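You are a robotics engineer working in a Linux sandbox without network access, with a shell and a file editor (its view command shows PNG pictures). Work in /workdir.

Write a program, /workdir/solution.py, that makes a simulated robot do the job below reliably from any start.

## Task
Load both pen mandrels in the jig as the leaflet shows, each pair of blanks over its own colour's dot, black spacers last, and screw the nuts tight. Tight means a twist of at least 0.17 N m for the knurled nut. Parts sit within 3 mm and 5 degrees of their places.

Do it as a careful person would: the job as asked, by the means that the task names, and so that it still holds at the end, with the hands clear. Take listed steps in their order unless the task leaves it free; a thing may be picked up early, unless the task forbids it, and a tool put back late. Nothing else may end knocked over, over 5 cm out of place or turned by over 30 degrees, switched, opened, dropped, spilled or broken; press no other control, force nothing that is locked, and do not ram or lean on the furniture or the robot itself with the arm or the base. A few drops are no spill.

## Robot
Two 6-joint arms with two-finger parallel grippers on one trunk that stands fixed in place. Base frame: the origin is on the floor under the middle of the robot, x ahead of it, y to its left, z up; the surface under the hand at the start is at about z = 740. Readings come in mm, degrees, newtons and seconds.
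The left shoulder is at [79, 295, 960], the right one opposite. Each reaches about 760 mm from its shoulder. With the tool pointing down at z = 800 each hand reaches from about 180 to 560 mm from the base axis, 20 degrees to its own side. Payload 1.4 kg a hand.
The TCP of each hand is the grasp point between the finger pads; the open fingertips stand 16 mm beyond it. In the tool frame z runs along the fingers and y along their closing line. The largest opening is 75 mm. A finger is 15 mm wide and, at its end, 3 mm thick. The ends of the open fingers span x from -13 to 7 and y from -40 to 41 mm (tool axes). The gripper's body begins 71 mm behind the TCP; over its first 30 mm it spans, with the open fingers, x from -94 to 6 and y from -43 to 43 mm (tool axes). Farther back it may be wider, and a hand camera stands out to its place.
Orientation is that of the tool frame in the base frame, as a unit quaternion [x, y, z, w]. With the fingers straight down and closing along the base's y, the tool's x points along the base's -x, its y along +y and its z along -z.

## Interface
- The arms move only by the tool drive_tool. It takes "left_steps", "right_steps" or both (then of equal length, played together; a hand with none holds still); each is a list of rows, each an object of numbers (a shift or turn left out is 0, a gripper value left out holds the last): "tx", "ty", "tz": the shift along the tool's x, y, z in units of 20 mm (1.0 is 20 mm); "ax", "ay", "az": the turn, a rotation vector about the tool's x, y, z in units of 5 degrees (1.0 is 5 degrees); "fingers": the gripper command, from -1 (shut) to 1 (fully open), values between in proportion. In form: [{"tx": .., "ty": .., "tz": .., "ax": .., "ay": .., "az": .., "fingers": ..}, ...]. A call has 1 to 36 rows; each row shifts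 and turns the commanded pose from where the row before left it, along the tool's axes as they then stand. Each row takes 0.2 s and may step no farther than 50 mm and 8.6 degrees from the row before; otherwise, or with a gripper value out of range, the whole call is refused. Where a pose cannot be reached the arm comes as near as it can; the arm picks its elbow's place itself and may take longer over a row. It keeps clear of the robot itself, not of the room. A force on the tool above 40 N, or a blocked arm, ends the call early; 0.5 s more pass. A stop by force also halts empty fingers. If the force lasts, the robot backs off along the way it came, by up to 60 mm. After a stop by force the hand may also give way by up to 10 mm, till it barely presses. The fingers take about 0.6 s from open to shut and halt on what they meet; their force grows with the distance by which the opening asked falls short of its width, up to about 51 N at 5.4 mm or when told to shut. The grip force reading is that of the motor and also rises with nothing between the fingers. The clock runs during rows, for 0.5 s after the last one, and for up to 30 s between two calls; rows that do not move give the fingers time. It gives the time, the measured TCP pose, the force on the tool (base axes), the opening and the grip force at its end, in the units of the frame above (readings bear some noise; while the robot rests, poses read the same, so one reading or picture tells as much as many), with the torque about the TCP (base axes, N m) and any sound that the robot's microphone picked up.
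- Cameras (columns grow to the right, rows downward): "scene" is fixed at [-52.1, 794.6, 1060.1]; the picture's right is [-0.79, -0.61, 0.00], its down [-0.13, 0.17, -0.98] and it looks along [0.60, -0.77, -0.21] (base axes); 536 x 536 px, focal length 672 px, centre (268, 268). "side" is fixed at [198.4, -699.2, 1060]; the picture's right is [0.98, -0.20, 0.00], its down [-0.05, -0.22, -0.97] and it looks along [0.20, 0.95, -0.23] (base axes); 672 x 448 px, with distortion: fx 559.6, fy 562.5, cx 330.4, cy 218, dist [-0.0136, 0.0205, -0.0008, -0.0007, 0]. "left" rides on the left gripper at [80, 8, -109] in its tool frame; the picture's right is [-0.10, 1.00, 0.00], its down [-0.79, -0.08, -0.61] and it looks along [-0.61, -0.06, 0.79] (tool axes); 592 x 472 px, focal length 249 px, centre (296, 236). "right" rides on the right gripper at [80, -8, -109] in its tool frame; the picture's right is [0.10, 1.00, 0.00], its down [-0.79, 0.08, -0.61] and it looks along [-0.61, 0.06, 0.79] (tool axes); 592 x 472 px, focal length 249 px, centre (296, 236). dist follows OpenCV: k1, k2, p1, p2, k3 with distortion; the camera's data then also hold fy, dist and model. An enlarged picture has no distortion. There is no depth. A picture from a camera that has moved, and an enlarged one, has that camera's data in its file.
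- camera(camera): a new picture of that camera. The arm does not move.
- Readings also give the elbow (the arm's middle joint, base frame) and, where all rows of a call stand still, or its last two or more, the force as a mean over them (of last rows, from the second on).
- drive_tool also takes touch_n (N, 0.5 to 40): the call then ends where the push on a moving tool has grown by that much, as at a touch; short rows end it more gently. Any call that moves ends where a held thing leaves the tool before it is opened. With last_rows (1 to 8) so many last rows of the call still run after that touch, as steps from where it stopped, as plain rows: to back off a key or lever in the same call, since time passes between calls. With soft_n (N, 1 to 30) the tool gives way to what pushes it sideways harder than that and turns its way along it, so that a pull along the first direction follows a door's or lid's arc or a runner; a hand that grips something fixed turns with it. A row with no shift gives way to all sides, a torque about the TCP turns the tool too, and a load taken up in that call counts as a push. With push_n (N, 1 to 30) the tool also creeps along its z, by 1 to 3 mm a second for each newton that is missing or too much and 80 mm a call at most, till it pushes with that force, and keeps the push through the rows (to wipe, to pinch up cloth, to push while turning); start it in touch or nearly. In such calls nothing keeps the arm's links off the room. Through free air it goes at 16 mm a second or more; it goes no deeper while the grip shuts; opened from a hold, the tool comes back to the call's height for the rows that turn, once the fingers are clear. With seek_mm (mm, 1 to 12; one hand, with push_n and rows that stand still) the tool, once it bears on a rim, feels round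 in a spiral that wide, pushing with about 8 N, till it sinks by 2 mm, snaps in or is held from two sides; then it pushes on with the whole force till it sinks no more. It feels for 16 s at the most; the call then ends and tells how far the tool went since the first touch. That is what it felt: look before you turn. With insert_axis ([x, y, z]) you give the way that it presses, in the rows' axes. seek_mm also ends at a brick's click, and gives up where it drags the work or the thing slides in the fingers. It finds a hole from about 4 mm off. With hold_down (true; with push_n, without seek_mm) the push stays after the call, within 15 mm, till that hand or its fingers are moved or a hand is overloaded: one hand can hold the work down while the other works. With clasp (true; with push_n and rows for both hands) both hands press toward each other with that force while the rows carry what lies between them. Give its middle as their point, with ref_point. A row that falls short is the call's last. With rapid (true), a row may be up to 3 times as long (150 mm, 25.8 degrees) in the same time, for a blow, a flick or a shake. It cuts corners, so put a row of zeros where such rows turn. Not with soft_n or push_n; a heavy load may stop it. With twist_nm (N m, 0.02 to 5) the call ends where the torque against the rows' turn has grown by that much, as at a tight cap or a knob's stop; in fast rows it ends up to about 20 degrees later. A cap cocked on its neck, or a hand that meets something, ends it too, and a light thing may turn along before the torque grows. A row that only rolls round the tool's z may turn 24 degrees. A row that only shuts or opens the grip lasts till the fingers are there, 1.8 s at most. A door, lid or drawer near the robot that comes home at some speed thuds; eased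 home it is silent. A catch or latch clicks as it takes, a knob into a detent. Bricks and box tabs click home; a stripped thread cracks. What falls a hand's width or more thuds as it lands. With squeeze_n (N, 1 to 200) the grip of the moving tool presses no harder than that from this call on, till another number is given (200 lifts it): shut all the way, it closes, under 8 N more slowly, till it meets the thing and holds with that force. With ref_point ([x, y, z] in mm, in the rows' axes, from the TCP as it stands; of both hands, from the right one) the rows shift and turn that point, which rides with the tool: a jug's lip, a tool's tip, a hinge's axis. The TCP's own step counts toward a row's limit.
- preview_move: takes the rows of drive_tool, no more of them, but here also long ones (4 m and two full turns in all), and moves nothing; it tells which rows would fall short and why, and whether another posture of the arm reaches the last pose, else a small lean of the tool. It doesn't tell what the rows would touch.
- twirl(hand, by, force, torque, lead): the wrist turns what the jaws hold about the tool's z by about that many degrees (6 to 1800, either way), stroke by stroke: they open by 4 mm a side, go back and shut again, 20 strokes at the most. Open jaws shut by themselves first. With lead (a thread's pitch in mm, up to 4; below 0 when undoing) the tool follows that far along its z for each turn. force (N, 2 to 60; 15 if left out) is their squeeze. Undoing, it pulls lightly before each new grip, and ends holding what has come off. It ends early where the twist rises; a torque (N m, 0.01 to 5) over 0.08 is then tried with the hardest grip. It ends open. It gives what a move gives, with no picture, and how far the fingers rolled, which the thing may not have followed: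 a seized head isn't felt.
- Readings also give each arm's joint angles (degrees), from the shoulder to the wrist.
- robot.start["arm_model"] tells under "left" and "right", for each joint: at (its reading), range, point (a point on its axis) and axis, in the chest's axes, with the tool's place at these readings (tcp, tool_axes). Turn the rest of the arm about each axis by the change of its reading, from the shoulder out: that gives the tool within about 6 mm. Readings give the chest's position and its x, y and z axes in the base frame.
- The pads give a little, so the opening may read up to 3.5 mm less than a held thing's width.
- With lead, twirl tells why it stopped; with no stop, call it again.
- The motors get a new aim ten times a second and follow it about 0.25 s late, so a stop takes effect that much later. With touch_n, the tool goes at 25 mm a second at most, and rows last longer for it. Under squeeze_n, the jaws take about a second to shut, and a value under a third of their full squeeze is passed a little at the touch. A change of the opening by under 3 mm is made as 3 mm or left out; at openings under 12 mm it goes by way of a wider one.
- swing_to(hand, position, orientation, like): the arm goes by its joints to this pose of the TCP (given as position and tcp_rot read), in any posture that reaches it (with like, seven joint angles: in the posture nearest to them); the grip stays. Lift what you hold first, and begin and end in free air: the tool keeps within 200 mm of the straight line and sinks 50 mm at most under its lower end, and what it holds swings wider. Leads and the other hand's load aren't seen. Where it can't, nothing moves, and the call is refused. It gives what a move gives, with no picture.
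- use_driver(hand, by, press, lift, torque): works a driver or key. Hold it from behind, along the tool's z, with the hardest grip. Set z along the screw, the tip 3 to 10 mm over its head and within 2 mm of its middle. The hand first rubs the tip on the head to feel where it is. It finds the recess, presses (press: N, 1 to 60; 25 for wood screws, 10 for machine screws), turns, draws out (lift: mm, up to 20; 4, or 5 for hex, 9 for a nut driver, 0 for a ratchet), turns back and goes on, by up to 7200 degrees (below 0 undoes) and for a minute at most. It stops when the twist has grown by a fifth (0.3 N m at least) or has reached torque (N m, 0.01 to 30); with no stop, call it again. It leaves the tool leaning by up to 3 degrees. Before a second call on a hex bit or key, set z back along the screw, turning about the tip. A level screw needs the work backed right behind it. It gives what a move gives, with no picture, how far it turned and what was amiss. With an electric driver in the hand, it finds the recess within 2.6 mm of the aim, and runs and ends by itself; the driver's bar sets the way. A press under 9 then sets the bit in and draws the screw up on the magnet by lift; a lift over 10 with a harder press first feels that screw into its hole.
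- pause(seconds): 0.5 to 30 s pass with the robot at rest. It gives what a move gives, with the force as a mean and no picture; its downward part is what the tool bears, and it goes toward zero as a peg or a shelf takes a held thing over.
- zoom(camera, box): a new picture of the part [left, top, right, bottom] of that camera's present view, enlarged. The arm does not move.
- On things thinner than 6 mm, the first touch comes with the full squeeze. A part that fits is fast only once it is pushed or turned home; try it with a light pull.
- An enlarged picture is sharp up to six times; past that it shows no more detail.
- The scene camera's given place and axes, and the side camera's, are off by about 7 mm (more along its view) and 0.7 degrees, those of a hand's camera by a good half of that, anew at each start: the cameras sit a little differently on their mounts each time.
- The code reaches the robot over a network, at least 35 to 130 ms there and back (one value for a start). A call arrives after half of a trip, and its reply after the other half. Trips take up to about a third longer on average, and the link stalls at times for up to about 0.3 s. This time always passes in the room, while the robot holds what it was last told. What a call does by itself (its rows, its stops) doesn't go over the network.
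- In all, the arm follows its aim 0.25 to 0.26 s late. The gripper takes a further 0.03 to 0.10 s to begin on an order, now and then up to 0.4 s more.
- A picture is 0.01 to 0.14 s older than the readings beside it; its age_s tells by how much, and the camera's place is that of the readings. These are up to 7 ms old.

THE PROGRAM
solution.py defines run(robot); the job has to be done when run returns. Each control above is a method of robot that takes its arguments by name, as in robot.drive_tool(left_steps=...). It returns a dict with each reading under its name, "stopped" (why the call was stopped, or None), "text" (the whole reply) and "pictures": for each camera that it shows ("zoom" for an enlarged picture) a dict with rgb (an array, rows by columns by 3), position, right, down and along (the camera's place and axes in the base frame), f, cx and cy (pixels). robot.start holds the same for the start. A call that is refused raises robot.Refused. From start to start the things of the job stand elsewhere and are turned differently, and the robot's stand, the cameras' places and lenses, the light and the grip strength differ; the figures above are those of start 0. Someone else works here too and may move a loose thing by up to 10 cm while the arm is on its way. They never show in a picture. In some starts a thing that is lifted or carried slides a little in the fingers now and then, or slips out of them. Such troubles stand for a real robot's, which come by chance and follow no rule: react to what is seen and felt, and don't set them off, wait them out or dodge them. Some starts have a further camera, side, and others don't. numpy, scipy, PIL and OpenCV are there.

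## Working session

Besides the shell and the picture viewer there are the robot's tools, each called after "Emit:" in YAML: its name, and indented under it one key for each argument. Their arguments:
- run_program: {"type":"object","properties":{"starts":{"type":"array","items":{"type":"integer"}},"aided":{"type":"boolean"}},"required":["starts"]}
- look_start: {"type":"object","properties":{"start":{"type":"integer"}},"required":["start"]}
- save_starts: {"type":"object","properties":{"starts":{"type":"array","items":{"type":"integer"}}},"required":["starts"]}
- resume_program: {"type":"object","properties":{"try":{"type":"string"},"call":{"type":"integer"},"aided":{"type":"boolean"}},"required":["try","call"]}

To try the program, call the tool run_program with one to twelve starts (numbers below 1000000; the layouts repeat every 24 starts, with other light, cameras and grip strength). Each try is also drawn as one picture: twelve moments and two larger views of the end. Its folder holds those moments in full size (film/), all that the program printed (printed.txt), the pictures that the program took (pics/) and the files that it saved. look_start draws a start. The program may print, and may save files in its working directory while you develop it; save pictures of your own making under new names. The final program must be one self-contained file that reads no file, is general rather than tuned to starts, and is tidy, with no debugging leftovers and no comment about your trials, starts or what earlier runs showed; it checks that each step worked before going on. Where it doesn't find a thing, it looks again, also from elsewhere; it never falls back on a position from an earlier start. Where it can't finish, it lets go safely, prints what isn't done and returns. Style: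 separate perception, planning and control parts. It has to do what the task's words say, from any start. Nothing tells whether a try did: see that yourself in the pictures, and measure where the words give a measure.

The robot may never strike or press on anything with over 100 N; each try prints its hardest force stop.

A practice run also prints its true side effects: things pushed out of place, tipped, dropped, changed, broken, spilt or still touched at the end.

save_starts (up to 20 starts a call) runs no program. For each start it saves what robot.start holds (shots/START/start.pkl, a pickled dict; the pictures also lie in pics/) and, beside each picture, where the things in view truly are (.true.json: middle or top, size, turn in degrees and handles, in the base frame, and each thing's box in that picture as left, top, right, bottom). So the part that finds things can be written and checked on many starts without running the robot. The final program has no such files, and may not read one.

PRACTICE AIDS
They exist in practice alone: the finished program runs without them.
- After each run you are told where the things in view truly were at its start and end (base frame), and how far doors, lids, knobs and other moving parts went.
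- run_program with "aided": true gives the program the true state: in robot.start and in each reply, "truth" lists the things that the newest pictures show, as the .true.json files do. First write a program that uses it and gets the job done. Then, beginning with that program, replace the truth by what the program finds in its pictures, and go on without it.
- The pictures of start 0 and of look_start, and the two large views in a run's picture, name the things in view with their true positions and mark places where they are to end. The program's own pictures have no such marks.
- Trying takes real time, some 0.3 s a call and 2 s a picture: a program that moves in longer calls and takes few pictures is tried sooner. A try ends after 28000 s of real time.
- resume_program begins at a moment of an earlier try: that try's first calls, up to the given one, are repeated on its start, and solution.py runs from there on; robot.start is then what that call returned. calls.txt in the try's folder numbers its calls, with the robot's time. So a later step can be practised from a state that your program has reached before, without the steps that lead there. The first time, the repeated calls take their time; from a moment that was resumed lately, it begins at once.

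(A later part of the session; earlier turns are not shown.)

Emit:
run_program:
  starts: [1,2,3,5]

```text
start 1: the program ran to its end; ended at 666 s after 365 calls; force stops 0; side effects: none; picture: runs/038_start1/film.png
truly, at the start (base frame, mm): pen mandrel middle [486.0, 250.0, 871.0], turned -90.0 degrees; steel bushing middle [405.0, -113.0, 745.0], turned -97.0 degrees; purple pen blank middle [593.0, 15.0, 765.0], turned -11.0 degrees; brass bushing middle [404.0, -44.0, 746.0], turned -16.0 degrees; purple pen blank middle [385.0, 220.0, 765.0], turned -44.0 degrees; steel bushing middle [393.0, 95.0, 745.0], turned 90.0 degrees; black spacer middle [444.0, -259.0, 748.0], turned 51.0 degrees; pen mandrel middle [554.0, 250.0, 871.0], turned -90.0 degrees; steel bushing middle [303.0, -62.0, 745.0], turned -12.0 degrees; yellow pen blank middle [443.0, -153.0, 765.0], turned 100.0 degrees; brass bushing middle [344.0, -154.0, 746.0], turned -154.0 degrees; yellow pen blank middle [405.0, 56.0, 765.0], turned -41.0 degrees; steel bushing middle [578.0, -23.0, 745.0], turned -145.0 degrees; black spacer middle [386.0, -186.0, 748.0], turned 126.0 degrees; knurled nut middle [435.0, -208.0, 745.0], turned -114.0 degrees; knurled nut middle [281.0, -286.0, 745.0], turned 158.0 degrees
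truly, at the end (base frame, mm): pen mandrel middle [420.0, 54.0, 751.0], turned 98.0 degrees; steel bushing middle [405.0, -113.0, 745.0], turned -97.0 degrees; purple pen blank middle [334.0, 3.0, 765.0], turned 0.0 degrees; brass bushing middle [406.0, -45.0, 746.0], turned -16.0 degrees; purple pen blank middle [387.0, 228.0, 765.0], turned -37.0 degrees; steel bushing middle [393.0, 95.0, 745.0], turned 90.0 degrees; black spacer middle [444.0, -259.0, 748.0], turned 51.0 degrees; pen mandrel middle [386.0, 211.0, 751.0], turned 80.0 degrees; steel bushing middle [303.0, -62.0, 745.0], turned -12.0 degrees; yellow pen blank middle [443.0, -153.0, 765.0], turned 100.0 degrees; brass bushing middle [344.0, -154.0, 746.0], turned -154.0 degrees; yellow pen blank middle [399.0, 59.0, 765.0], turned -27.0 degrees; steel bushing middle [578.0, -23.0, 745.0], turned -145.0 degrees; black spacer middle [386.0, -186.0, 748.0], turned 126.0 degrees; knurled nut middle [435.0, -208.0, 745.0], turned -114.0 degrees; knurled nut middle [281.0, -286.0, 745.0], turned 158.0 degrees
The job is not done: no hand can get at the next part.
calls 365 setbacks 8 t 666 real 382 [0, 0] [False, False]

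start 2: the program ran to its end; ended at 1359 s after 857 calls; force stops 0; side effects: none; picture: runs/038_start2/film.png
truly, at the start (base frame, mm): pen mandrel middle [436.0, 250.0, 871.0], turned -90.0 degrees; steel bushing middle [307.0, -233.0, 745.0], turned -101.0 degrees; purple pen blank middle [306.0, 4.0, 765.0], turned -99.0 degrees; brass bushing middle [552.0, 95.0, 746.0], turned -155.0 degrees; purple pen blank middle [369.0, 164.0, 765.0], turned -127.0 degrees; steel bushing middle [313.0, 54.0, 745.0], turned 170.0 degrees; black spacer middle [245.0, -203.0, 748.0], turned 44.0 degrees; pen mandrel middle [504.0, 250.0, 871.0], turned -90.0 degrees; steel bushing middle [597.0, -10.0, 745.0], turned 73.0 degrees; yellow pen blank middle [236.0, 223.0, 765.0], turned 7.0 degrees; brass bushing middle [429.0, -140.0, 746.0], turned -136.0 degrees; yellow pen blank middle [295.0, 164.0, 765.0], turned 106.0 degrees; steel bushing middle [523.0, -44.0, 745.0], turned 120.0 degrees; black spacer middle [351.0, -213.0, 748.0], turned 166.0 degrees; knurled nut middle [308.0, -171.0, 745.0], turned -172.0 degrees; knurled nut middle [560.0, -227.0, 745.0], turned -99.0 degrees
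truly, at the end (base frame, mm): pen mandrel middle [440.0, -55.0, 871.0], turned -151.0 degrees; steel bushing middle [440.0, -55.0, 829.0], turned -77.0 degrees; purple pen blank middle [306.0, 4.0, 765.0], turned -99.0 degrees; brass bushing middle [552.0, 95.0, 746.0], turned -155.0 degrees; purple pen blank middle [380.0, 164.0, 765.0], turned -137.0 degrees; steel bushing middle [378.0, -28.0, 746.0], turned -82.0 degrees; black spacer middle [245.0, -203.0, 748.0], turned 44.0 degrees; pen mandrel middle [440.0, 55.0, 871.0], turned -147.0 degrees; steel bushing middle [597.0, -10.0, 745.0], turned 73.0 degrees; yellow pen blank middle [250.0, 27.0, 750.0], turned -41.0 degrees; brass bushing middle [429.0, -140.0, 746.0], turned -136.0 degrees; yellow pen blank middle [295.0, 164.0, 765.0], turned 106.0 degrees; steel bushing middle [440.0, 55.0, 829.0], turned 70.0 degrees; black spacer middle [351.0, -213.0, 748.0], turned 166.0 degrees; knurled nut middle [308.0, -171.0, 745.0], turned -172.0 degrees; knurled nut middle [560.0, -227.0, 745.0], turned -99.0 degrees
The job is not done: a thing is not found again (yellow).
calls 857 setbacks 8 t 1359 real 659 [2, 2] [False, False]

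start 3: the program ran to its end; ended at 777 s after 466 calls; force stops 0; side effects: none; picture: runs/038_start3/film.png
truly, at the start (base frame, mm): pen mandrel middle [486.0, 200.0, 871.0], turned -90.0 degrees; steel bushing middle [608.0, -274.0, 745.0], turned 39.0 degrees; purple pen blank middle [623.0, 215.0, 765.0], turned -19.0 degrees; brass bushing middle [594.0, 17.0, 746.0], turned -144.0 degrees; purple pen blank middle [522.0, 104.0, 765.0], turned -113.0 degrees; steel bushing middle [398.0, -51.0, 745.0], turned 32.0 degrees; black spacer middle [369.0, -306.0, 748.0], turned -65.0 degrees; pen mandrel middle [554.0, 200.0, 871.0], turned -90.0 degrees; steel bushing middle [634.0, 51.0, 745.0], turned -38.0 degrees; yellow pen blank middle [390.0, -99.0, 765.0], turned 171.0 degrees; brass bushing middle [276.0, -91.0, 746.0], turned -77.0 degrees; yellow pen blank middle [316.0, 188.0, 765.0], turned 6.0 degrees; steel bushing middle [441.0, -264.0, 745.0], turned 129.0 degrees; black spacer middle [569.0, -230.0, 748.0], turned 178.0 degrees; knurled nut middle [306.0, -233.0, 745.0], turned 23.0 degrees; knurled nut middle [422.0, -214.0, 745.0], turned 133.0 degrees
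truly, at the end (base frame, mm): pen mandrel middle [490.0, 5.0, 871.0], turned -87.0 degrees; steel bushing middle [608.0, -274.0, 745.0], turned 39.0 degrees; purple pen blank middle [623.0, 215.0, 765.0], turned -19.0 degrees; brass bushing middle [594.0, 17.0, 746.0], turned -144.0 degrees; purple pen blank middle [490.0, 5.0, 860.0], turned -91.0 degrees; steel bushing middle [490.0, 5.0, 829.0], turned 48.0 degrees; black spacer middle [369.0, -306.0, 748.0], turned -65.0 degrees; pen mandrel middle [490.0, -105.0, 871.0], turned -153.0 degrees; steel bushing middle [634.0, 51.0, 745.0], turned -38.0 degrees; yellow pen blank middle [490.0, -105.0, 860.0], turned -174.0 degrees; brass bushing middle [276.0, -91.0, 746.0], turned -77.0 degrees; yellow pen blank middle [316.0, 188.0, 765.0], turned 6.0 degrees; steel bushing middle [490.0, -105.0, 829.0], turned 164.0 degrees; black spacer middle [569.0, -230.0, 748.0], turned 178.0 degrees; knurled nut middle [306.0, -233.0, 745.0], turned 23.0 degrees; knurled nut middle [422.0, -214.0, 745.0], turned 133.0 degrees
The job is not done: enough.
calls 466 setbacks 4 t 777 real 373 [3, 3] [False, False]

start 5: the program ran to its end; ended at 855 s after 552 calls; force stops 0; side effects: none; picture: runs/038_start5/film.png
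truly, at the start (base frame, mm): pen mandrel middle [486.0, 200.0, 871.0], turned -90.0 degrees; steel bushing middle [592.0, -183.0, 745.0], turned -151.0 degrees; purple pen blank middle [324.0, -73.0, 765.0], turned 102.0 degrees; brass bushing middle [387.0, -93.0, 746.0], turned -80.0 degrees; purple pen blank middle [413.0, 134.0, 765.0], turned 61.0 degrees; steel bushing middle [573.0, 30.0, 745.0], turned 22.0 degrees; black spacer middle [336.0, -294.0, 748.0], turned 31.0 degrees; pen mandrel middle [554.0, 200.0, 871.0], turned -90.0 degrees; steel bushing middle [399.0, 22.0, 745.0], turned -27.0 degrees; yellow pen blank middle [325.0, 201.0, 765.0], turned 143.0 degrees; brass bushing middle [366.0, -39.0, 746.0], turned -163.0 degrees; yellow pen blank middle [547.0, 278.0, 765.0], turned 120.0 degrees; steel bushing middle [470.0, -206.0, 745.0], turned 174.0 degrees; black spacer middle [294.0, -115.0, 748.0], turned 64.0 degrees; knurled nut middle [427.0, -306.0, 745.0], turned -51.0 degrees; knurled nut middle [584.0, -109.0, 745.0], turned 103.0 degrees
truly, at the end (base frame, mm): pen mandrel middle [490.0, 5.0, 871.0], turned -91.0 degrees; steel bushing middle [592.0, -183.0, 745.0], turned -151.0 degrees; purple pen blank middle [324.0, -73.0, 765.0], turned 102.0 degrees; brass bushing middle [387.0, -93.0, 746.0], turned -80.0 degrees; purple pen blank middle [490.0, 5.0, 860.0], turned 90.0 degrees; steel bushing middle [573.0, 30.0, 745.0], turned 22.0 degrees; black spacer middle [336.0, -294.0, 748.0], turned 31.0 degrees; pen mandrel middle [490.0, -105.0, 871.0], turned -151.0 degrees; steel bushing middle [490.0, 5.0, 829.0], turned -6.0 degrees; yellow pen blank middle [459.0, 126.0, 750.0], turned -109.0 degrees; brass bushing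 middle [366.0, -39.0, 746.0], turned -163.0 degrees; yellow pen blank middle [490.0, -105.0, 860.0], turned 2.0 degrees; steel bushing middle [490.0, -105.0, 829.0], turned 180.0 degrees; black spacer middle [294.0, -115.0, 748.0], turned 64.0 degrees; knurled nut middle [427.0, -306.0, 745.0], turned -51.0 degrees; knurled nut middle [584.0, -109.0, 745.0], turned 103.0 degrees
The job is not done: enough.
calls 552 setbacks 4 t 855 real 426 [3, 3] [False, False]
```

```bash
cd /workdir && cat src/g_skills.py
```

```text
# ======================================================================================
# Skills
# ======================================================================================

LOOSE_SQUEEZE, USUAL_SQUEEZE, FULL_SQUEEZE = 1, 22, 200
SQUEEZE = {"mandrel": FULL_SQUEEZE, "nut": 30}
SNUG, TIGHT = 0.13, 0.28                                 # N m; the job asks for 0.17 at least
NUT_GAP = 46.0
CARRIED = TABLE + JIG_HEIGHT + 14                        # the height of a carried mandrel's lower end
HIGHEST_HOLD = 148.0                                     # on a mandrel; from higher, its hexagon is out of sight
READY = 7.0                                              # over the tip, which a held part then leaves in sight


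def tip_of(stack, bare=MANDREL - 40):
    """A mandrel with the piece to aim by: its tip, or the spacer right under it."""
    if stack.needs == "nut":
        low = stack.filled - HEIGHTS["spacer"]
        return replace(stack.bodies[0], feature=partial(raised_contour, kind="spacer", low=low), pivot=low + 8)
    return replace(stack.bodies[0], feature=partial(tip_contour, bare=max(bare, stack.filled + 2)), pivot=MANDREL - 6)


class Worker:
    """What one arm can do with the parts."""

    def __init__(self, arm, world):
        self.arm, self.world = arm, world

    # ---- Looking

    def look(self, body, radius, turning=(0, 0, 0), farther=0.03, least=0.55, held=False):
        """A close look at a body that lies within radius mm of where it is thought to be."""
        arm = self.arm
        view = arm.close_view(contour(body, arm.frame.eye)[0], radius)
        screens = [other for other in self.world.of_kind("mandrel", *PARTS) if level_distance(other.at, body.at) > 14
                   and level_distance(other.at, view.eye) < level_distance(body.at, view.eye)]
        for screen in screens + [arm.held] if arm.load and not held else screens:
            for hull in hulls_of(screen):
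                view.hide(hull)
        found = locate(body, view, radius, turning, farther, 1.5 * (held and body.height > 30))
        if found.score < least:
            raise Unseen(f"the {body.kind} is not seen where it should be")
        return Fix(found, unit(found.middle - view.eye), 1.0 if body.kind in PARTS or body.feature else 2.0, view)

    def holds(self):
        load = self.arm.load
        return load is not None and width_of(load) - 4 < self.arm.gap < width_of(load, 45 * (load.kind in BLANKS)) + 2.5

    @property
    def held_at(self):
        """How far from its lower end the mandrel is held."""
        return self.arm.load.local(ROD_PINCH)[2]

    def find_held_mandrel(self, sunk):
        arm = self.arm
        held = collar_of(arm.held, SOCKET_DEPTH + 2) if sunk else shank_of(arm.held)
        pinch = held.point(self.held_at * UP)
        view = arm.close_view(pinch - np.outer([20, 105], held.axes[:, 2]), 22)
        found = locate(held, view, 4, farther=0.0, tipping=1.5)
        if found.score < 0.65:
            found = max(found, find_collar(held, pinch, arm.pose[:3, 1], view), key=lambda body: body.score)
        if found.score < 0.5 and shows_bare_rod(held, pinch, view):
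            raise Slid("the mandrel has slid through the fingers")
        if found.score < 0.5:
            raise Unseen("the mandrel is not seen in the hand")
        return Fix(found, unit(found.middle - view.eye))

    def find_held_part(self, turning):
        """Look for the part where it was, then where it may have slid or swung to."""
        held, pads = self.arm.held, self.arm.pose[:3, 1]
        axis, clear = held.axes[:, 2], 0.48 if held.kind == "steel" else 0.58
        fixes = [self.look(held, 6, turning * axis, farther=0.0, least=0.0, held=True)]
        for swing in (0, 18):
            if fixes[-1].body.score > clear:
                break
            rough = self.look(held.moved(-5 * UP), 15, swing * pads, least=0.0, held=True).body
            fixes.append(self.look(rough, 4, swing / 4 * pads, farther=0.0, least=0.0, held=True))
            fixes[-1].body.score -= 0.08 * bool(swing)
        fix = max(fixes, key=lambda each: each.body.score)
        if fix.body.score < clear - 0.15:
            raise Unseen(f"the {held.kind} is not seen in the hand")
        return fix

    def look_at_load(self, turning=0.0, sunk=False):
        """Correct where the held thing sits between the fingers."""
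        arm = self.arm
        if not self.holds():
            raise Trouble(f"the {arm.load.kind} is not in the hand")
        fix = self.find_held_mandrel(sunk) if arm.load.kind == "mandrel" else self.find_held_part(turning)
        found, axis = fix.body, arm.held.axes[:, 2]
        if found.axes[:, 2] @ axis > 0.998:              # unless it has swung, the grip tells its distance too
            expected = arm.held.moved(axis * ((found.at - arm.held.at) @ axis))
            expected.pivot = found.pivot
            blend = combined([Fix(expected, fix.sight, 0.5), replace(fix, along=1.0)], 0.5)
            found = found.moved(fix.sight * ((blend.middle - found.middle) @ fix.sight))
        print("   load", (found.at - arm.held.at).round(1), turn_of(found.axes @ arm.held.axes.T).round(1), "%.2f" % found.score)
        arm.load = found.posed(np.linalg.inv(arm.pose) @ found.pose)

    def watch_mandrel(self):
        """A mandrel that slides stays between the fingers, so only a look tells."""
        before = self.held_at
        try:
            self.look_at_load()
        except Slid:
            raise
        except Unseen:
            return
        if self.held_at > min(before + 8, HIGHEST_HOLD):
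            raise Slid("the mandrel has slid in the fingers")

    def carry(self, pose):
        """Take the held thing through free air, to this pose of the tool."""
        self.arm.travel(self.arm.reach(pose), self.watch_mandrel if self.arm.load.kind == "mandrel" else None)

    def holding(self, pose):
        """The tool's pose that puts the held thing at this one."""
        return pose @ np.linalg.inv(self.arm.load.pose)

    # ---- Taking

    def close_on(self, body, grip):
        """Shut the fingers, which pull the body into line with their pads."""
        arm = self.arm
        arm.shut(SQUEEZE.get(body.kind, USUAL_SQUEEZE))
        if not width_of(body) - 4 < arm.gap < width_of(body, 45 * bool(grip.askew)) + 2.5:
            raise Trouble(f"the fingers did not close on the {body.kind} as they should")
        load = body.posed(np.linalg.inv(arm.pose) @ body.pose)
        pinch = load.point([0, 0, grip.height])
        axes = turned(np.degrees(np.cross(load.axes[:, 2], unit(load.axes[:, 2] * [1, 0, 1])))) @ load.axes
        askew = wrap(bearing(axes[1]), 90) * (body.kind in BLANKS and not grip.askew)
        arm.load = replace(load, at=pinch * [1, 0, 1] - grip.height * axes[:, 2], axes=axes @ yawed(askew))

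    def lift(self, part, grip, height):
        """Raise a part just gripped; if it has slid in the fingers, set it back."""
        arm = self.arm
        arm.straight(shifted(arm.pose, height * UP))
        self.look_at_load(45 * bool(grip.askew))
        if arm.load.local(grip.pinch)[2] > part.height + 1.5:
            arm.straight(shifted(arm.pose, min(part.middle[2] - arm.held.middle[2], 0) * UP), step=7)
            arm.open(arm.gap + 2 * JAW_ROOM)
            self.world.bodies.append(part)
            arm.back_off()
            raise Retry(f"the {part.kind} slid in the fingers")

    def raise_mandrel(self):
        """Lift the held mandrel over rack and jig."""
        arm = self.arm
        for _ in range(3):
            arm.straight(shifted(arm.pose, max(CARRIED - arm.held.at[2], 0) * UP))
            self.look_at_load()
            if self.held_at > HIGHEST_HOLD:
                break
            if arm.held.at[2] > CARRIED - 8:
                return
        raise Slid("the mandrel has slid too far in the fingers")

    def come_from_the_side(self, mandrel, grip, azimuth):
        """Put the open fingers round a standing mandrel; returns it as it was seen."""
        arm, tool = self.arm, grip.tool(azimuth)
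        arm.open(30)
        arm.travel(arm.reach(shifted(mandrel.pose @ tool, -STAND_OFF * forward(mandrel.pose @ tool))))
        fixes = [self.look(collar_of(mandrel), 12, 6 * UP)]
        arm.straight(fixes[0].body.pose @ tool)
        found = combined(fixes + [self.look(fixes[0].body, 5, 3 * UP)])
        arm.settle(found.pose @ tool, 1.0, 2.5)
        return found

    def come_from_above(self, part, grip, azimuth):
        """Put the open fingers round a thing on the table; returns it as it was seen."""
        arm, tool, hover = self.arm, grip.tool(azimuth), hover_height(part, grip) * UP
        turning = UP * (10 if part.lying else 4 * (part.kind in BLANKS))
        arm.open(width_of(part, grip.askew) + 2 * JAW_ROOM)
        arm.travel(arm.reach(shifted(part.pose @ tool, hover)))
        fixes = [self.look(part, 12, turning)]
        found = combined([Fix(part, UP, 0.0), *fixes], 3.0)
        arm.settle(shifted(found.pose @ tool, hover), 2.0, 6.0, 2.0)
        arm.straight(arm.above(found.pose @ tool, 5), step=7)
        for _ in range(3):
            with suppress(Trouble):                      # from this low, a neighbour may hide it
                fixes.append(self.look(found, 5, farther=0.0, least=0.45))
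                found = combined(fixes)
            ready = arm.above(found.pose @ tool, 5)
            if np.hypot(*arm.miss(ready)[:2]) < 1.5:
                break
            arm.settle(ready, 1.1, 2.5, 1.5)
        arm.nod(0.5 - arm.miss(found.pose @ tool)[2])
        print("   pick", arm.miss(found.pose @ tool)[:3])
        return found

    def take(self, body, grip, azimuth):
        arm, standing_mandrel = self.arm, body.kind == "mandrel" and not body.lying
        found = (self.come_from_the_side if standing_mandrel else self.come_from_above)(body, grip, azimuth)
        body.at, body.axes = found.at, found.axes
        if np.linalg.norm(arm.miss(found.pose @ grip.tool(azimuth))[:3]) > 6:
            raise Retry(f"the fingers do not get round the {body.kind}")
        self.close_on(found, grip)
        self.world.bodies.remove(body)
        if body.kind == "mandrel":
            self.raise_mandrel()
        else:
            self.lift(body, grip, hover_height(body, grip) + 10)

    # ---- Fitting

    def upright_at(self, place, azimuth):
        """The pose of the held thing, upright at a place, with the fingers pointing along azimuth."""
        own = np.linalg.inv(self.arm.load.pose)
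        return pose_of(place, yawed(azimuth - bearing(forward(own))))

    def bring(self, pose, step=6.0):
        """Move the held thing straight to a pose; returns how far above it the thing stays."""
        self.arm.straight(self.holding(pose), step=step)
        return self.arm.held.at[2] - pose[2, 3]

    def retreat(self):
        self.arm.straight(shifted(self.arm.pose, -STAND_OFF * forward(self.arm.pose)))

    def let_go(self):
        self.arm.open(width_of(self.arm.load) + 2 * JAW_ROOM + 2)
        self.retreat()

    def standing_at(self, spot, azimuth):
        """The tool's pose that stands the held part on a spot; where the hand can't get so low, the part leans."""
        part, tool = self.arm.load, self.holding(self.upright_at(np.zeros(3), azimuth))
        lean = max(np.degrees(np.arccos(-tool[2, 2])) - steepest(part), 0)
        return pose_of(spot + PARTS[part.kind][0] * np.sin(np.radians(lean)) * UP, turned(lean * heading(azimuth + 90))) @ tool

    def put_down(self, spot, grip, azimuth):
        arm, hover = self.arm, (self.arm.load.height - grip.height + 27) * UP
        self.carry(shifted(self.standing_at(spot, azimuth), hover))
        with suppress(Unseen):                           # the table stops it in any case
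            self.look_at_load()
        goal = self.standing_at(spot, azimuth)
        arm.straight(arm.above(goal, 6), step=7)
        arm.nod(3 - arm.miss(goal)[2])
        part = Body(arm.load.kind, arm.held.at * [1, 1, 0] + TABLE * UP, yawed(arm.held.yaw))
        arm.open(width_of(part, grip.askew) + 2 * JAW_ROOM)
        arm.straight(shifted(arm.pose, hover), step=7)
        found = self.look(part, 9, 6 * UP * (part.kind in BLANKS)).body
        self.world.bodies.append(replace(found, at=found.at * [1, 1, 0] + TABLE * UP))

    def enter(self, mouth):
        """Feel the held mandrel's taper into a hole."""
        arm = self.arm
        self.carry(self.holding(shifted(mouth, 14 * UP)))
        for offset in feeling_round(2.5):
            self.look_at_load()
            arm.settle(self.holding(shifted(mouth, offset + 3 * UP)), 0.8, 3.0, point=arm.load.at)
            if self.bring(shifted(mouth, offset - 22 * UP)) < 6.5:
                return
            self.bring(shifted(mouth, offset + 4 * UP))
        raise Trouble("the mandrel does not enter its hole")

    def stand_on_table(self, shortest):
        """Stand the held mandrel on a free spot; it may be held as low as shortest."""
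        arm = self.arm
        arm.straight(shifted(arm.pose, max(CARRIED - arm.held.at[2], 0) * UP))
        pose = parking_pose(arm, self.world)
        if pose is None:
            raise Barred("there is no place to stand the mandrel on")
        arm.travel(arm.reach(self.holding(shifted(pose, (CARRIED - TABLE) * UP))))
        self.bring(shifted(pose, 10 * UP))
        arm.shut(LOOSE_SQUEEZE)                          # lets it hang plumb
        for depth in np.arange(0, self.held_at - shortest + 17, 8):
            left = self.bring(shifted(pose, -depth * UP)) + depth
            print("   lower", depth, "%.1f" % left, arm.pose[:3, 3].round(1))
            if left > 8:
                break
        self.bring(shifted(pose, (left - depth - 2) * UP))
        return Body("mandrel", pose[:3, 3], pose[:3, :3])

    def set_mandrel_aside(self):
        """Let go of a mandrel where it stands safely, so that it can be gripped anew."""
        arm, shortest = self.arm, self.held_at
        try:
            self.look_at_load(sunk=True)
            shortest = self.held_at
            hole = hole_under(self.world, arm.held.at) if arm.held.at[2] < TABLE + RACK_HEIGHT - 15 else None
        except Unseen as trouble:                        # it may reach down to the table
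            longest = np.clip(arm.pose[2, 3] - TABLE, shortest, MANDREL)
            arm.load = arm.load.moved((shortest - longest) * arm.load.axes[:, 2])
            hole = hole_under(self.world, arm.pose[:3, 3]) if isinstance(trouble, Slid) else None
        mandrel = self.stand_on_table(shortest) if hole is None else Body("mandrel", hole, yawed(arm.held.yaw))
        self.world.bodies.append(mandrel)
        arm.open(FULL_GAP / 2)
        self.retreat()

    def find_socket(self, stack, tool):
        """Place a socket by looking past the held mandrel on both sides."""
        socket, ahead, fixes = Body("socket", stack.socket, self.world.jig.axes), forward(tool), []
        left = np.cross(UP, ahead) * np.sign(np.cross(UP, ahead) @ (self.arm.pose - tool)[:3, 3])
        for side in (45, -45):
            self.carry(shifted(tool, side * left - 70 * ahead))
            fixes.append(self.look(socket, 9))
        return combined(fixes)

    def insert_mandrel(self, stack, azimuth):
        arm, jig = self.arm, self.world.jig
        axes = self.upright_at(stack.socket, azimuth)[:3, :3]
        axes = yawed(wrap(jig.yaw - bearing(axes[:, 0]), 60)) @ axes
        socket = self.find_socket(stack, self.holding(pose_of(stack.socket + 18 * UP, axes)))
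        self.enter(pose_of(socket.at, axes))
        mandrel = Body("mandrel", socket.at - (SHANK + SOCKET_DEPTH) * UP, jig.axes)
        for twist in (0, 5, -5, 10, -10, 18, -18, 0):
            if self.bring(pose_of(mandrel.at - 4 * UP, yawed(twist) @ axes)) < 7.5:
                break
            self.look_at_load(sunk=True)
        self.look_at_load(sunk=True)
        found = arm.held
        print("   stand", (found.point(COLLAR_TOP * UP) - mandrel.point(COLLAR_TOP * UP)).round(1))
        if np.linalg.norm((found.point(SHANK * UP) - mandrel.point(SHANK * UP)) / [7, 7, 2 * SOCKET_DEPTH]) > 1:
            raise Trouble("the mandrel is not in its socket")
        self.world.bodies.append(mandrel)
        self.let_go()
        with suppress(Unseen):
            found = self.look(collar_of(mandrel, SOCKET_DEPTH + 2), 14, 30 * UP, least=0.45).body
        if found.at[2] - mandrel.at[2] > 5:
            mandrel.at, mandrel.axes = mandrel.at + SOCKET_DEPTH * UP, yawed(found.yaw)
            raise Retry("the mandrel stands too high in its socket")
        stack.bodies.append(mandrel)

    def aim_at_tip(self, stack, azimuth, offset, fixes):
        """Hold the part over the rod, from where a nod puts it on the tip."""
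        arm = self.arm
        for attempt in range(8):
            tip = combined(fixes)
            ready = arm.above(self.holding(self.upright_at(tip.top + offset, azimuth)), READY)
            miss = arm.miss(ready, arm.load.at)
            if attempt == 0:
                arm.straight(ready)
                self.look_at_load()
            elif np.hypot(*miss[:2]) < 0.7 + 0.05 * attempt and abs(miss[2]) < 2.5:
                break
            else:
                arm.settle(ready, 0.55, 2.0, 2.0, point=arm.load.at, tries=8)
            fixes.append(self.look(tip, 5, least=0.25))
        stack.shift(tip.top - stack.bodies[0].top)

    def engage(self, stack, azimuth):
        """Put the held part's bore over the rod's tip; a part that meets the tip slides ahead on it."""
        arm = self.arm
        self.carry(self.holding(self.upright_at(stack.bodies[0].top + 26 * UP, azimuth)))
        for ahead in (-0.4, -1.5, -0.4, -3.0, 1.5):
            fixes = [self.look(tip_of(stack), 8, least=0.25)]
            self.aim_at_tip(stack, azimuth, ahead * heading(azimuth), fixes)
            top = stack.bodies[0].top
            arm.nod(arm.held.at[2] - top[2] + 9)
            print("   engage", ahead, arm.held.at - top, np.array([(f.body.top - top) @ f.sight for f in fixes]).round(1))
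            if top[2] - arm.held.at[2] > 4.5 and level_distance(top, arm.held.at) < 5:
                return
            arm.nod(-16)
        raise Trouble(f"the {arm.load.kind} does not go onto the rod")

    def see_seated(self, stack, part):
        """Enter a part in its stack once it is seen to sit there."""
        arm, pose = self.arm, self.arm.pose
        for aside in (0, 25, -25):
            with suppress(Trouble):
                if aside:
                    arm.travel(arm.reach(shifted(pose, aside * pose[:3, 1] - 15 * forward(pose))))
                found = self.look(part, 7, 45 * UP * (part.kind in BLANKS), least=0.42).body
                print("   seated %.2f" % found.score, found.at - part.at, "yaw %.0f" % wrap(found.yaw - self.world.jig.yaw, 90))
                if abs(found.at[2] - part.at[2]) < 5:
                    stack.bodies.append(part)
                    return self.world.bodies.append(part)
        raise Unseen(f"the {part.kind} is not seen on the rod")

    def look_on_rod(self, stack, kind, grip, azimuth):
        """A part that was lost at the rod may have slid down it."""
        part = Body(kind, np.zeros(3), yawed(azimuth))
        part.at = stack.bodies[0].point(NUT_START * UP) if kind == "nut" else stack.seat(part)
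        tool = pose_of(part.at, np.eye(3)) @ grip.tool(azimuth)
        rise = max(stack.entry(part)[2] - part.at[2] - 80, 0)
        self.arm.travel(self.arm.reach(shifted(tool, rise * UP - STAND_OFF * forward(tool))))
        with suppress(Unseen):
            self.see_seated(stack, part)

    def thread_part(self, stack, azimuth):
        """Lead the held part down the rod as far as the hand can go, and let it slide home."""
        arm = self.arm
        self.engage(stack, azimuth)
        top, seat = stack.bodies[0].top, stack.seat(arm.load)
        start, part = self.holding(self.upright_at(top, azimuth)), arm.load.posed(self.upright_at(seat, azimuth))
        depth = free_depth(arm, start, top[2] - seat[2] - 2, self.world)
        arm.straight(shifted(start, -min(depth, part.height + THREAD + 4) * UP))
        apart = 0.0
        with suppress(Unseen):
            apart = level_distance(self.look(tip_of(stack, MANDREL), 12, least=0.4).body.top, arm.held.top)
        print("   apart %.1f" % apart)
        if apart > 6.5:
            arm.straight(shifted(start, 2 * READY * UP))
            raise Trouble(f"the {part.kind} went past the rod")
        with suppress(Stopped):
            arm.straight(shifted(start, -depth * UP))
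        print("   lowered", "%.0f of %.0f" % (depth, top[2] - seat[2]), arm.miss(shifted(start, -depth * UP))[:3].round(1))
        self.let_go()
        self.see_seated(stack, part)

    # ---- The nut

    def start_nut(self, stack, azimuth):
        """Slide the nut down to where the thread takes it, and give it its first turn."""
        arm = self.arm
        self.engage(stack, azimuth)
        seat = stack.bodies[0].point([0, 0, NUT_START])
        nut, start = arm.load.posed(self.upright_at(seat, azimuth)), self.holding(self.upright_at(seat - UP, azimuth))
        with suppress(Stopped):
            arm.nod(arm.held.at[2] - seat[2] + 3)
            arm.swing(start, seat, 0, max(free_turn(arm, start, seat, self.world.solids(stack.bodies)), -90), twist_nm=SNUG)
        arm.open(NUT_GAP)
        arm.swing(start, seat, -arm.miss(start)[5], 0, 8)
        self.retreat()
        self.see_seated(stack, nut)

    def wrench(self, start, centre):
        """Turn a snug nut in small steps; returns the greatest twist that two readings agreed on."""
        arm = self.arm
        arm.swing(start, centre, 0, -6, 3)
        idle = max(0.02, arm.twist)
        arm.shut(FULL_SQUEEZE)
        twists, gaps = [0.0], []
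        for angle in np.arange(-6, -50, -2.0):
            arm.swing(start, centre, angle, angle - 2)
            twists.append(arm.twist - idle)
            gaps.append(arm.gap)
            if twists[-1] > TIGHT:
                arm.send([{}])
                twists[-1] = min(twists[-1], arm.twist - idle + 0.03)
            if twists[-1] > TIGHT or arm.gap < 2 * PARTS["nut"][0] - 4:
                break
        print("   wrench idle %.2f" % idle, np.array(twists), np.array(gaps))
        return max(twists)

    def line_up(self, stack, tool, look):
        """Put the open fingers round the nut; returns the tool's pose."""
        arm, nut = self.arm, stack.bodies[-1]
        if look:
            arm.resync()
            with suppress(Unseen):
                stack.shift((self.look(nut, 4, farther=0.0, least=0.35).body.at - nut.at) * [0.5, 0.5, 1])
        arm.settle(nut.pose @ tool, 1.8, 3.0, 2.0, tries=5)
        return nut.pose @ tool

    def screw_down(self, stack, grip, azimuth):
        """Turn the nut stroke by stroke till it is snug, then wrench it tight."""
        arm, nut, tool = self.arm, stack.bodies[-1], grip.tool(azimuth)
        nut.axes = np.eye(3)
        arm.open(NUT_GAP)
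        arm.travel(arm.reach(shifted(nut.pose @ tool, -STAND_OFF * forward(tool))))
        stack.shift(self.look(nut, 8, least=0.35).body.at - nut.at)
        arm.straight(nut.pose @ tool)
        sweep = free_turn(arm, nut.pose @ tool, nut.at, self.world.solids(stack.bodies))
        twist = 0.0
        for stroke in range(12 + int(8 * 360 / max(-sweep, 30))):
            start = self.line_up(stack, tool, twist > SNUG or stroke % 3 == 0)
            try:
                if twist >= SNUG:
                    twist = self.wrench(start, nut.at)
                else:
                    arm.shut(USUAL_SQUEEZE)
                    arm.swing(start, nut.at, 0, sweep, twist_nm=SNUG)
            except Stopped:
                twist = SNUG
            angle = -arm.miss(start)[5]
            print("   stroke", stroke, "%.0f" % angle, arm.gap, "%.2f" % twist, "over spacer %.1f" % (nut.at[2] - stack.bodies[-2].top[2]))
            nut.at = nut.at + angle / 360 * PITCH * UP
            arm.open(NUT_GAP)
            arm.swing(start, nut.at, angle, 0, 8)
            if twist > TIGHT:
                stack.tight = True
                return self.retreat()
        raise Trouble("the nut does not get tight")
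```

```bash
cd /workdir && cat src/f_survey.py; sed -n 165,345p src/d_planning.py
```

```text
class Survey:
    """Looks over the table with both hands, calibrates the arms and maps what it finds."""

    def __init__(self, arms, world):
        self.arms, self.world = arms, world
        self.shots, self.fingertips = [], {}
        self.random = np.random.default_rng(0)
        cells = np.stack(np.meshgrid(*[np.arange(*ends, 30) for ends in AREA], [TABLE + 6]), -1).reshape(-1, 3)
        self.cells = cells[np.min([level_distance(cells, arm.chain.points[0]) for arm in arms], 0) < 700]
        self.unseen = np.ones(len(self.cells))

    def take_turn(self, arm):
        for other in self.arms:
            if other is not arm:
                other.park()

    def shoot(self, arm):
        view = arm.wide_view()
        sightings = [(part.kind, view.project(part.middle), part.score, part.yaw) for part in find_parts(view, 0.52)]
        view.forget()
        self.unseen *= 1 - 0.75 * in_sight(arm.chain, arm.joints[None], self.cells, self.screens())[0]
        return Shot(arm.chain, arm.joints, arm.play, view, sightings)

    def screens(self):
        return [solid for body in self.world.of_kind("jig", "rack") for solid in solids_of(body)]

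    def learn(self, arm):
        """Take a shot and let it correct the calibration."""
        known = [part for part, _ in gather(self.shots, 16)]
        self.shots.append(self.shoot(arm))
        align(self.shots[-1], known)
        self.calibrate(22)

    def calibrate(self, tolerance):
        return adjust([arm.chain for arm in self.arms], self.shots, gather(self.shots, tolerance), self.fingertips)

    def interest(self, places):
        """What a look at each cell is worth: most where it is unseen and near to these places."""
        nearest = level_distance(self.cells[:, None], places).min(1)
        return self.unseen * (0.15 + np.exp(-(nearest / 170) ** 2))

    def go_to_best(self, arm, poses, merit):
        for index in np.argsort(-merit)[:8]:
            way = route(arm.chain, arm.joints, poses[index], self.world.solids(), arm.gap, arm.load)
            with suppress(Stopped):
                if way:
                    return arm.follow(way[1:], rest=4)
        raise Trouble(f"the {arm.side} arm finds no place to look from")

    def high_poses(self, arm):
        """Poses to look down from, and how well each shows each cell."""
        self.take_turn(arm)
        poses = viewpoints(arm.chain, self.world, 900, TABLE + 295, (8, 38), self.random)
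        return poses, in_sight(arm.chain, poses, self.cells, self.screens())

    def explore(self, arm, looks):
        """Look from above at the parts of the table that have been seen least."""
        poses, sight = self.high_poses(arm)
        for _ in range(looks):
            marks = np.array([part.middle for part, _ in gather(self.shots, 16)]).reshape(-1, 3)
            overlap = np.minimum(in_sight(arm.chain, poses, marks, self.screens()).sum(1), 4) + 0.5
            self.go_to_best(arm, poses, sight @ self.interest(marks if len(marks) else [[400.0, 0, TABLE]]) * overlap)
            self.learn(arm)

    def refine(self, arm, looks):
        """Look at the parts from postures like those of the work, each unlike those before."""
        self.take_turn(arm)
        poses = viewpoints(arm.chain, self.world, 900, TABLE + 130, (20, 48), self.random)
        marks = np.array([part.middle for part, members in gather(self.shots, 12) if len(members) > 1])
        sight = np.minimum(in_sight(arm.chain, poses, marks, self.screens()).sum(1), 7)
        for _ in range(looks):
            before = np.array([shot.joints for shot in self.shots if shot.chain is arm.chain])
            self.go_to_best(arm, poses, sight * np.linalg.norm(poses[:, None] - before, axis=-1).min(1) ** 0.7)
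            self.learn(arm)

    def see_fingertips(self, arm):
        views = [shot.view for shot in self.shots if shot.chain is arm.chain]
        own = copy(views[0])
        own.pose = arm.chain.mount()
        self.fingertips[arm.chain] = find_fingertips(views, own.project(FINGERTIP * [[1, -1, 1], [1, 1, 1]]))

    def map_fixtures(self):
        views = [shot.view for shot in self.shots]
        jig, rack = find_jig(views), find_mandrels(views)
        if jig and rack:
            self.world.jig, self.world.bodies = jig, [jig, *rack]
        return bool(jig and rack)

    def map_parts(self):
        """Put the best-seen parts of each kind on the map; tells whether all are there."""
        self.world.bodies = [body for body in self.world.bodies if body not in self.world.loose(*PARTS)]
        views = [shot.view for shot in self.shots]
        for part, members in sorted(gather(self.shots, 10), key=lambda group: -group[0].score):
            if (len(self.world.of_kind(part.kind)) < COUNTS[part.kind] and len(members) > 1
                    and all(level_distance(part.at, other.at) > 12 for other in self.world.bodies)):
                self.world.bodies.append(confirm(part, views, [3, 3, 0, 0, 0, 10 * (part.kind in BLANKS)], (3, 2, 2)))
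        return not self.world.missing()

    def map_clutter(self):
        solids = [solid for body in self.world.bodies for solid in solids_of(body)]
        circles = find_clutter([shot.view for shot in self.shots], lambda cells: distances(cells + UP, solids) < 25)
        self.world.clutter = [column(place, radius + 20) for place, radius in circles]

    def run(self):
        for arm in self.arms:
            arm.rise()
        for attempt in range(4):
            for arm in self.arms:
                self.explore(arm, 3 if attempt else 5)
            self.calibrate(14)
            if self.map_fixtures():
                break
        else:
            raise Trouble("the jig and the mandrels were not found")
        self.map_parts()
        self.map_clutter()
        for arm in self.arms[::-1]:
            self.refine(arm, 5)
            self.see_fingertips(arm)
        for attempts_left in (2, 1, 0):
            self.calibrate(10)
            self.map_fixtures()
            if self.map_parts() or not attempts_left:
                break
            for arm in self.arms:
                self.explore(arm, 2)
        self.map_clutter()
        self.world.mark_spots()
        self.world.stacks = [Stack(self.world.jig, side) for side in (1, -1)]

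    # ---- Things that have gone astray

    def mask_known(self, view):
        for body in self.world.bodies:
            for hull in hulls_of(body):
                view.hide(hull)
        return view

    def is_new(self, place, least):
        """Whether a place on the table is this far from all that the map holds."""
        return AREA[0][0] - 30 < place[0] < AREA[0][1] and distances(place[None], self.world.solids())[0] > least

    def strays(self, arm, shot, lost):
        """The missing things that close views show where a shot has something that is not on the map."""
        view, tried, found = self.mask_known(shot.view), [], []
        patches = sorted(find_patches(view), key=lambda patch: level_distance(view.at_height(patch[0], TABLE), lost))
        for pixel, kinds in [(pixel, (kind,)) for kind, pixel, *_ in shot.sightings] + patches:
            place = view.at_height(pixel, TABLE + 8)
            kinds = [kind for kind in self.world.missing() if kind in kinds]
            if (kinds and len(tried) < 5 and self.is_new(place, 5) and level_distance(place, view.eye) < 520
                    and all(level_distance(place, other) > 10 for other in tried)):
                tried.append(place)
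                close = self.mask_known(arm.close_view(place[None], 75 if "mandrel" in kinds else 35))
                found.append(max((identify(kind, close, place) for kind in kinds), key=lambda body: body.score))
        return [body for body in found if body.score > 0.55 and self.is_new(body.middle, 3)]

    def review(self, lost):
        """Find what the map lacks, beginning round the place where it was lost; two looks have to agree."""
        self.shots, self.unseen, earlier, latest = [], np.ones(len(self.cells)), [], []
        for arm in sorted(self.arms, key=lambda arm: level_distance(arm.chain.points[0], lost)) * 3:
            poses, sight = self.high_poses(arm)
            for _ in range(4):
                wanted = self.interest([lost]) + sum(40 * (level_distance(self.cells, body.middle) < 30) for body in latest)
                self.go_to_best(arm, poses, sight @ wanted * (span(poses, arm.joints) > 150))
                self.shots.append(self.shoot(arm))
                earlier, latest = earlier + latest, self.strays(arm, self.shots[-1], lost)
                for body, other in product(latest, earlier):
                    if (body.kind == other.kind and body.kind in self.world.missing() and body.lying == other.lying
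                            and level_distance(body.middle, other.middle) < 14 and self.is_new(body.middle, 3)):
                        best = max(body, other, key=lambda each: each.score)
                        best = best.moved((body.middle + other.middle) / 2 - best.middle)
                        self.world.bodies.append(handier(self.arms, self.world, best))
                if not self.world.missing():
                    return
            if "mandrel" in self.world.missing():
                rods = [rod for rod in standing_mandrels([shot.view for shot in self.shots])
                        if all(level_distance(rod.at, other.at) > 30 for other in self.world.of_kind("mandrel"))]
                self.world.bodies += sorted(rods, key=lambda rod: -rod.score)[:1]
            if not self.world.missing():
                return
        raise Hopeless(f"a thing is not found again ({', '.join(self.world.missing())})")
    places = chain.pose(np.array([start, goal]))[:, :3, 3]

    def free(joints):
        away = np.linalg.norm(chain.pose(joints)[:, None, :3, 3] - places, axis=-1)
        return clearance(chain, joints, solids, gap, load) >= np.minimum(margin, (ends - 1.5 + 0.08 * away).min(1))

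    def passable(a, b):
        return free(np.linspace(a, b, int(span(a, b) / 14) + 3)[1:-1]).all()

    def shortened(way):
        last = next(k for k in range(len(way) - 1, 0, -1) if k == 1 or passable(way[0], way[k]))
        return [way[0]] + (shortened(way[last:]) if last < len(way) - 1 else [way[last]])

    if passable(start, goal):
        return [start, goal]
    random = np.random.default_rng(0)
    for count in (300, 900):
        share = np.clip(random.uniform(-0.4, 1.4, (count, 1)), 0, 1)
        scatter = (random.normal(size=(count, 6)) - [0, 0.8, 0, 0, 0, 0]) * random.uniform(2, 28, (count, 1)) * [0.4, 1, 1, 0.4, 0.4, 0.3]
        scatter[:, 3] -= scatter[:, 1:3].sum(1) * random.uniform(0.5, 1, count)   # the hand keeps most of its lean
        nodes = np.clip(start + share * (goal - start) + scatter, *chain.limits.T)
        nodes = np.vstack([start, goal, nodes[free(nodes)]])
        tightness = clearance(chain, nodes, solids, gap, load).clip(10) ** -2.0
        costs, checked = (span(nodes[:, None], nodes) ** 2 + 60 ** 2) * (tightness + tightness[:, None]), set()
        for _ in range(200):
            before = dijkstra(costs, indices=1, return_predecessors=True)[1]
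            if before[0] < 0:
                break
            way = [0]
            while way[-1] != 1:
                way.append(before[way[-1]])
            barred = [pair for pair in zip(way, way[1:]) if pair not in checked and not passable(*nodes[list(pair)])]
            if not barred:
                return shortened(nodes[way])
            checked.update(zip(way, way[1:]))
            for a, b in barred:
                costs[a, b] = costs[b, a] = 0
    return None


def paced(way, step):
    """Joint poses along a way, at most step apart, easing in and out."""
    lengths = np.r_[0, np.cumsum([max(span(a, b), np.abs(a - b).sum() * step / 7.5) for a, b in zip(way, way[1:])])]
    marks = [0.0]
    while marks[-1] < lengths[-1] or len(marks) < 2:
        corner = np.abs(lengths - marks[-1]).min()
        marks.append(min(lengths[-1], marks[-1] + min(step, step / 3 + corner / 2)))
    return np.stack([np.interp(marks[1:], lengths, column) for column in np.transpose(way)], -1)


# ---- Places to look from ---------------------------------------------------------------

def in_sight(chain, joints, points, solids):
    """How well each pose's wide view would show each point, from 0 to 1."""
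    cameras = chain.pose(joints) @ chain.mount()
    rays = points - cameras[:, None, :3, 3]
    local, length = rays @ cameras[:, :3, :3], np.linalg.norm(rays, axis=-1)
    across, down = np.moveaxis(local[..., :2] / np.maximum(local[..., 2:], 1), -1, 0)
    quality = ((np.abs(across) < 1.08) & (down > -0.86) & (down < -0.2)
               & (rays[..., 2] < -0.42 * length)) * np.clip((620 - length) / 200, 0, 1)
    rows, columns = np.nonzero(quality)
    toward = rays[rows, columns] / rays[rows, columns][:, 2:]
    for rise in (12, 32, 55):
        quality[rows, columns] *= distances(points[columns] + rise * toward, solids) > 4
    return quality


def viewpoints(chain, world, count, lowest, tilts, random):
    """Random poses in free air, with the hand no lower than lowest and leaning within tilts."""
    azimuth, reach = random.uniform(-85, 85, count), random.uniform(230, 600, count)
    places = chain.points[0] * [1, 1, 0] + heading(azimuth) * reach[:, None]
    places[:, 2] = random.uniform(lowest, 1060, count)
    axes = tool_axes(azimuth + random.normal(0, 22, count), random.uniform(*tilts, count),
                     random.normal(0, 1, count) * random.choice([10, 50], count))
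    joints, reached = chain.solve(pose_of(places, axes), rounds=10)
    joints = joints[reached & (places[:, 0] > AREA[0][0] + 10)]
    return joints[clearance(chain, joints, world.solids(), FULL_GAP) > 28]


# ---- Grips and transfers ---------------------------------------------------------------

AZIMUTHS = np.arange(0.0, 360.0, 10.0)
STAND_OFF = 45.0                                         # from where the hand comes to a rod, and leaves it
EASY = 10.0                                              # transfers that cost less leave the hand ample room
ROD_PINCH = (-1, 0, 3)
JAW_ROOM = 6.0                                           # between each open finger and the thing


@dataclass(frozen=True)
class Grip:
    """The tool leans by tilt from a thing's axis; its point pinch lies on that axis at height."""
    tilt: float
    height: float
    pinch: tuple
    cost: float = 0.0
    lean: float = 0.0                                    # sideways; the closing fingers tip the thing by as much
    askew: float = 0.0                                   # from the faces of a blank

    def tool(self, azimuth):
        """The tool's pose in the thing's axes."""
        axes = yawed(azimuth + self.askew) @ turned([self.lean, 0, 0]) @ tool_axes(0, self.tilt)
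        return pose_of(self.height * UP - axes @ self.pinch, axes)


def lying_grips(body):
    """The grips with which a thing that lies can be taken from above, to be stood up."""
    if body.kind == "mandrel":
        return [Grip(tilt, 100, (-1, 0, 10), (tilt - 62) / 10) for tilt in (62, 68, 75)]
    if body.kind in BLANKS:
        return [Grip(tilt, 42, (0, 0, 10), (tilt - 58) / 4) for tilt in (58, 65, 72)]
    return [Grip(tilt, body.height / 2, (0, 0, 13), abs(tilt - 68) / 8) for tilt in (60, 68, 76)]


def steepest(body):
    """How far the tool can lean while it stands a part on the table."""
    return 57 if body.kind in BLANKS else 47


def grips_for(body):
    """The grips with which a thing can be fitted."""
    if body.lying:
        return lying_grips(body)
    if body.kind == "mandrel":
        return [Grip(tilt, height, ROD_PINCH, abs(tilt - 62) / 10 + (height - 105) / 40)
                for tilt in (57, 62, 68, 75) for height in (105, 135)]
    if body.kind in BLANKS:
        return [Grip(tilt, height, (0, 0, 7), abs(tilt - 48) / 8 + (height - 30) / 10)
                for tilt, height in ((30, 30), (37, 30), (43, 30), (48, 30), (52, 38), (43, 38), (57, 42))]
    return [Grip(tilt, 8.2 + 1.5 * (body.kind == "spacer"), (1.5, 0, 12), abs(tilt - 45) / 8) for tilt in (25, 32, 39, 45, 49)]


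def relay_grips(body):
    """The grips with which a part can be moved to a better place."""
    if body.lying:
        return lying_grips(body)
    tilts = (4, 15, 25, 32, 39, 45)
    if body.kind in BLANKS:
        return [Grip(tilt, 38, (0, 0, 7), abs(lean) / 3 + 3 * (askew != 0), lean, askew) for tilt in tilts
                for lean, askew in ((0, 0), (10, 0), (-10, 0), (0, 22), (0, 45), (0, -22))]
    return [Grip(tilt, min(body.height - 3.3, height) + tilt / 90 + abs(lean) / 9, (1.5, 0, 12),
                 abs(lean) / 5 + (height - 8) / 4, lean)
            for tilt in tilts for lean in (0, 10, -10, 20, -20) for height in (8, 14)[:1 + (body.kind == "spacer")]]


WRENCH_GRIPS = [Grip(tilt, 5.5, (-2, 0, 5), abs(tilt - 45) / 10) for tilt in (39, 45, 52, 60)]


def width_of(body, askew=0.0):
    """How far a body keeps the fingers apart."""
    across = np.abs(heading(askew)).sum()
    return 2 * across * (ROD_RADIUS if body.kind == "mandrel" else PARTS[body.kind][0])


def forward(poses):
    """The level direction in which the fingers point."""
    return unit(np.cross(poses[..., :3, 1], UP))


def slack_of(chain, joints):
    return np.minimum(joints - chain.limits[:, 0], chain.limits[:, 1] - joints).min(-1)


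def stance_costs(chain, poses, stages, solids, gaps):
    """What it costs to work at each tool pose, by way of stages (back, up, least room); inf if barred."""
    costs, rows = np.zeros(poses.shape[:-2]), np.ones(poses.shape[:-2], bool)
    joints, gaps, elbow = chain.guess(poses), np.broadcast_to(gaps, costs.shape), 180.0
    for back, up, least in stages:
        joints[rows], reached = chain.solve(shifted(poses[rows], up * UP - back * forward(poses[rows])), joints[rows], 10)
        rows[rows], elbow = reached, np.minimum(elbow, joints[..., 2])
        if not rows.any():
            break
        room = clearance(chain, joints[rows], solids, gaps[rows], table=False)
        slack = slack_of(chain, joints[rows])
        costs[rows] += 6 / np.clip(room - least + 1, 0.1, 14) + 3 / (np.minimum(slack, 15) + 1)
        rows[rows] = (room > least) & (slack > 1)
        if not rows.any():
            break
    stretch = np.maximum(level_distance(poses[..., :3, 3], chain.points[0]) - 500, 0) / 90
    costs += (np.abs(joints[..., 4] - 90) / 45) ** 2 + stretch ** 2 + np.clip((62 - elbow) / 10, 0, 2.5) ** 2
    return np.where(rows, costs, np.inf)
```

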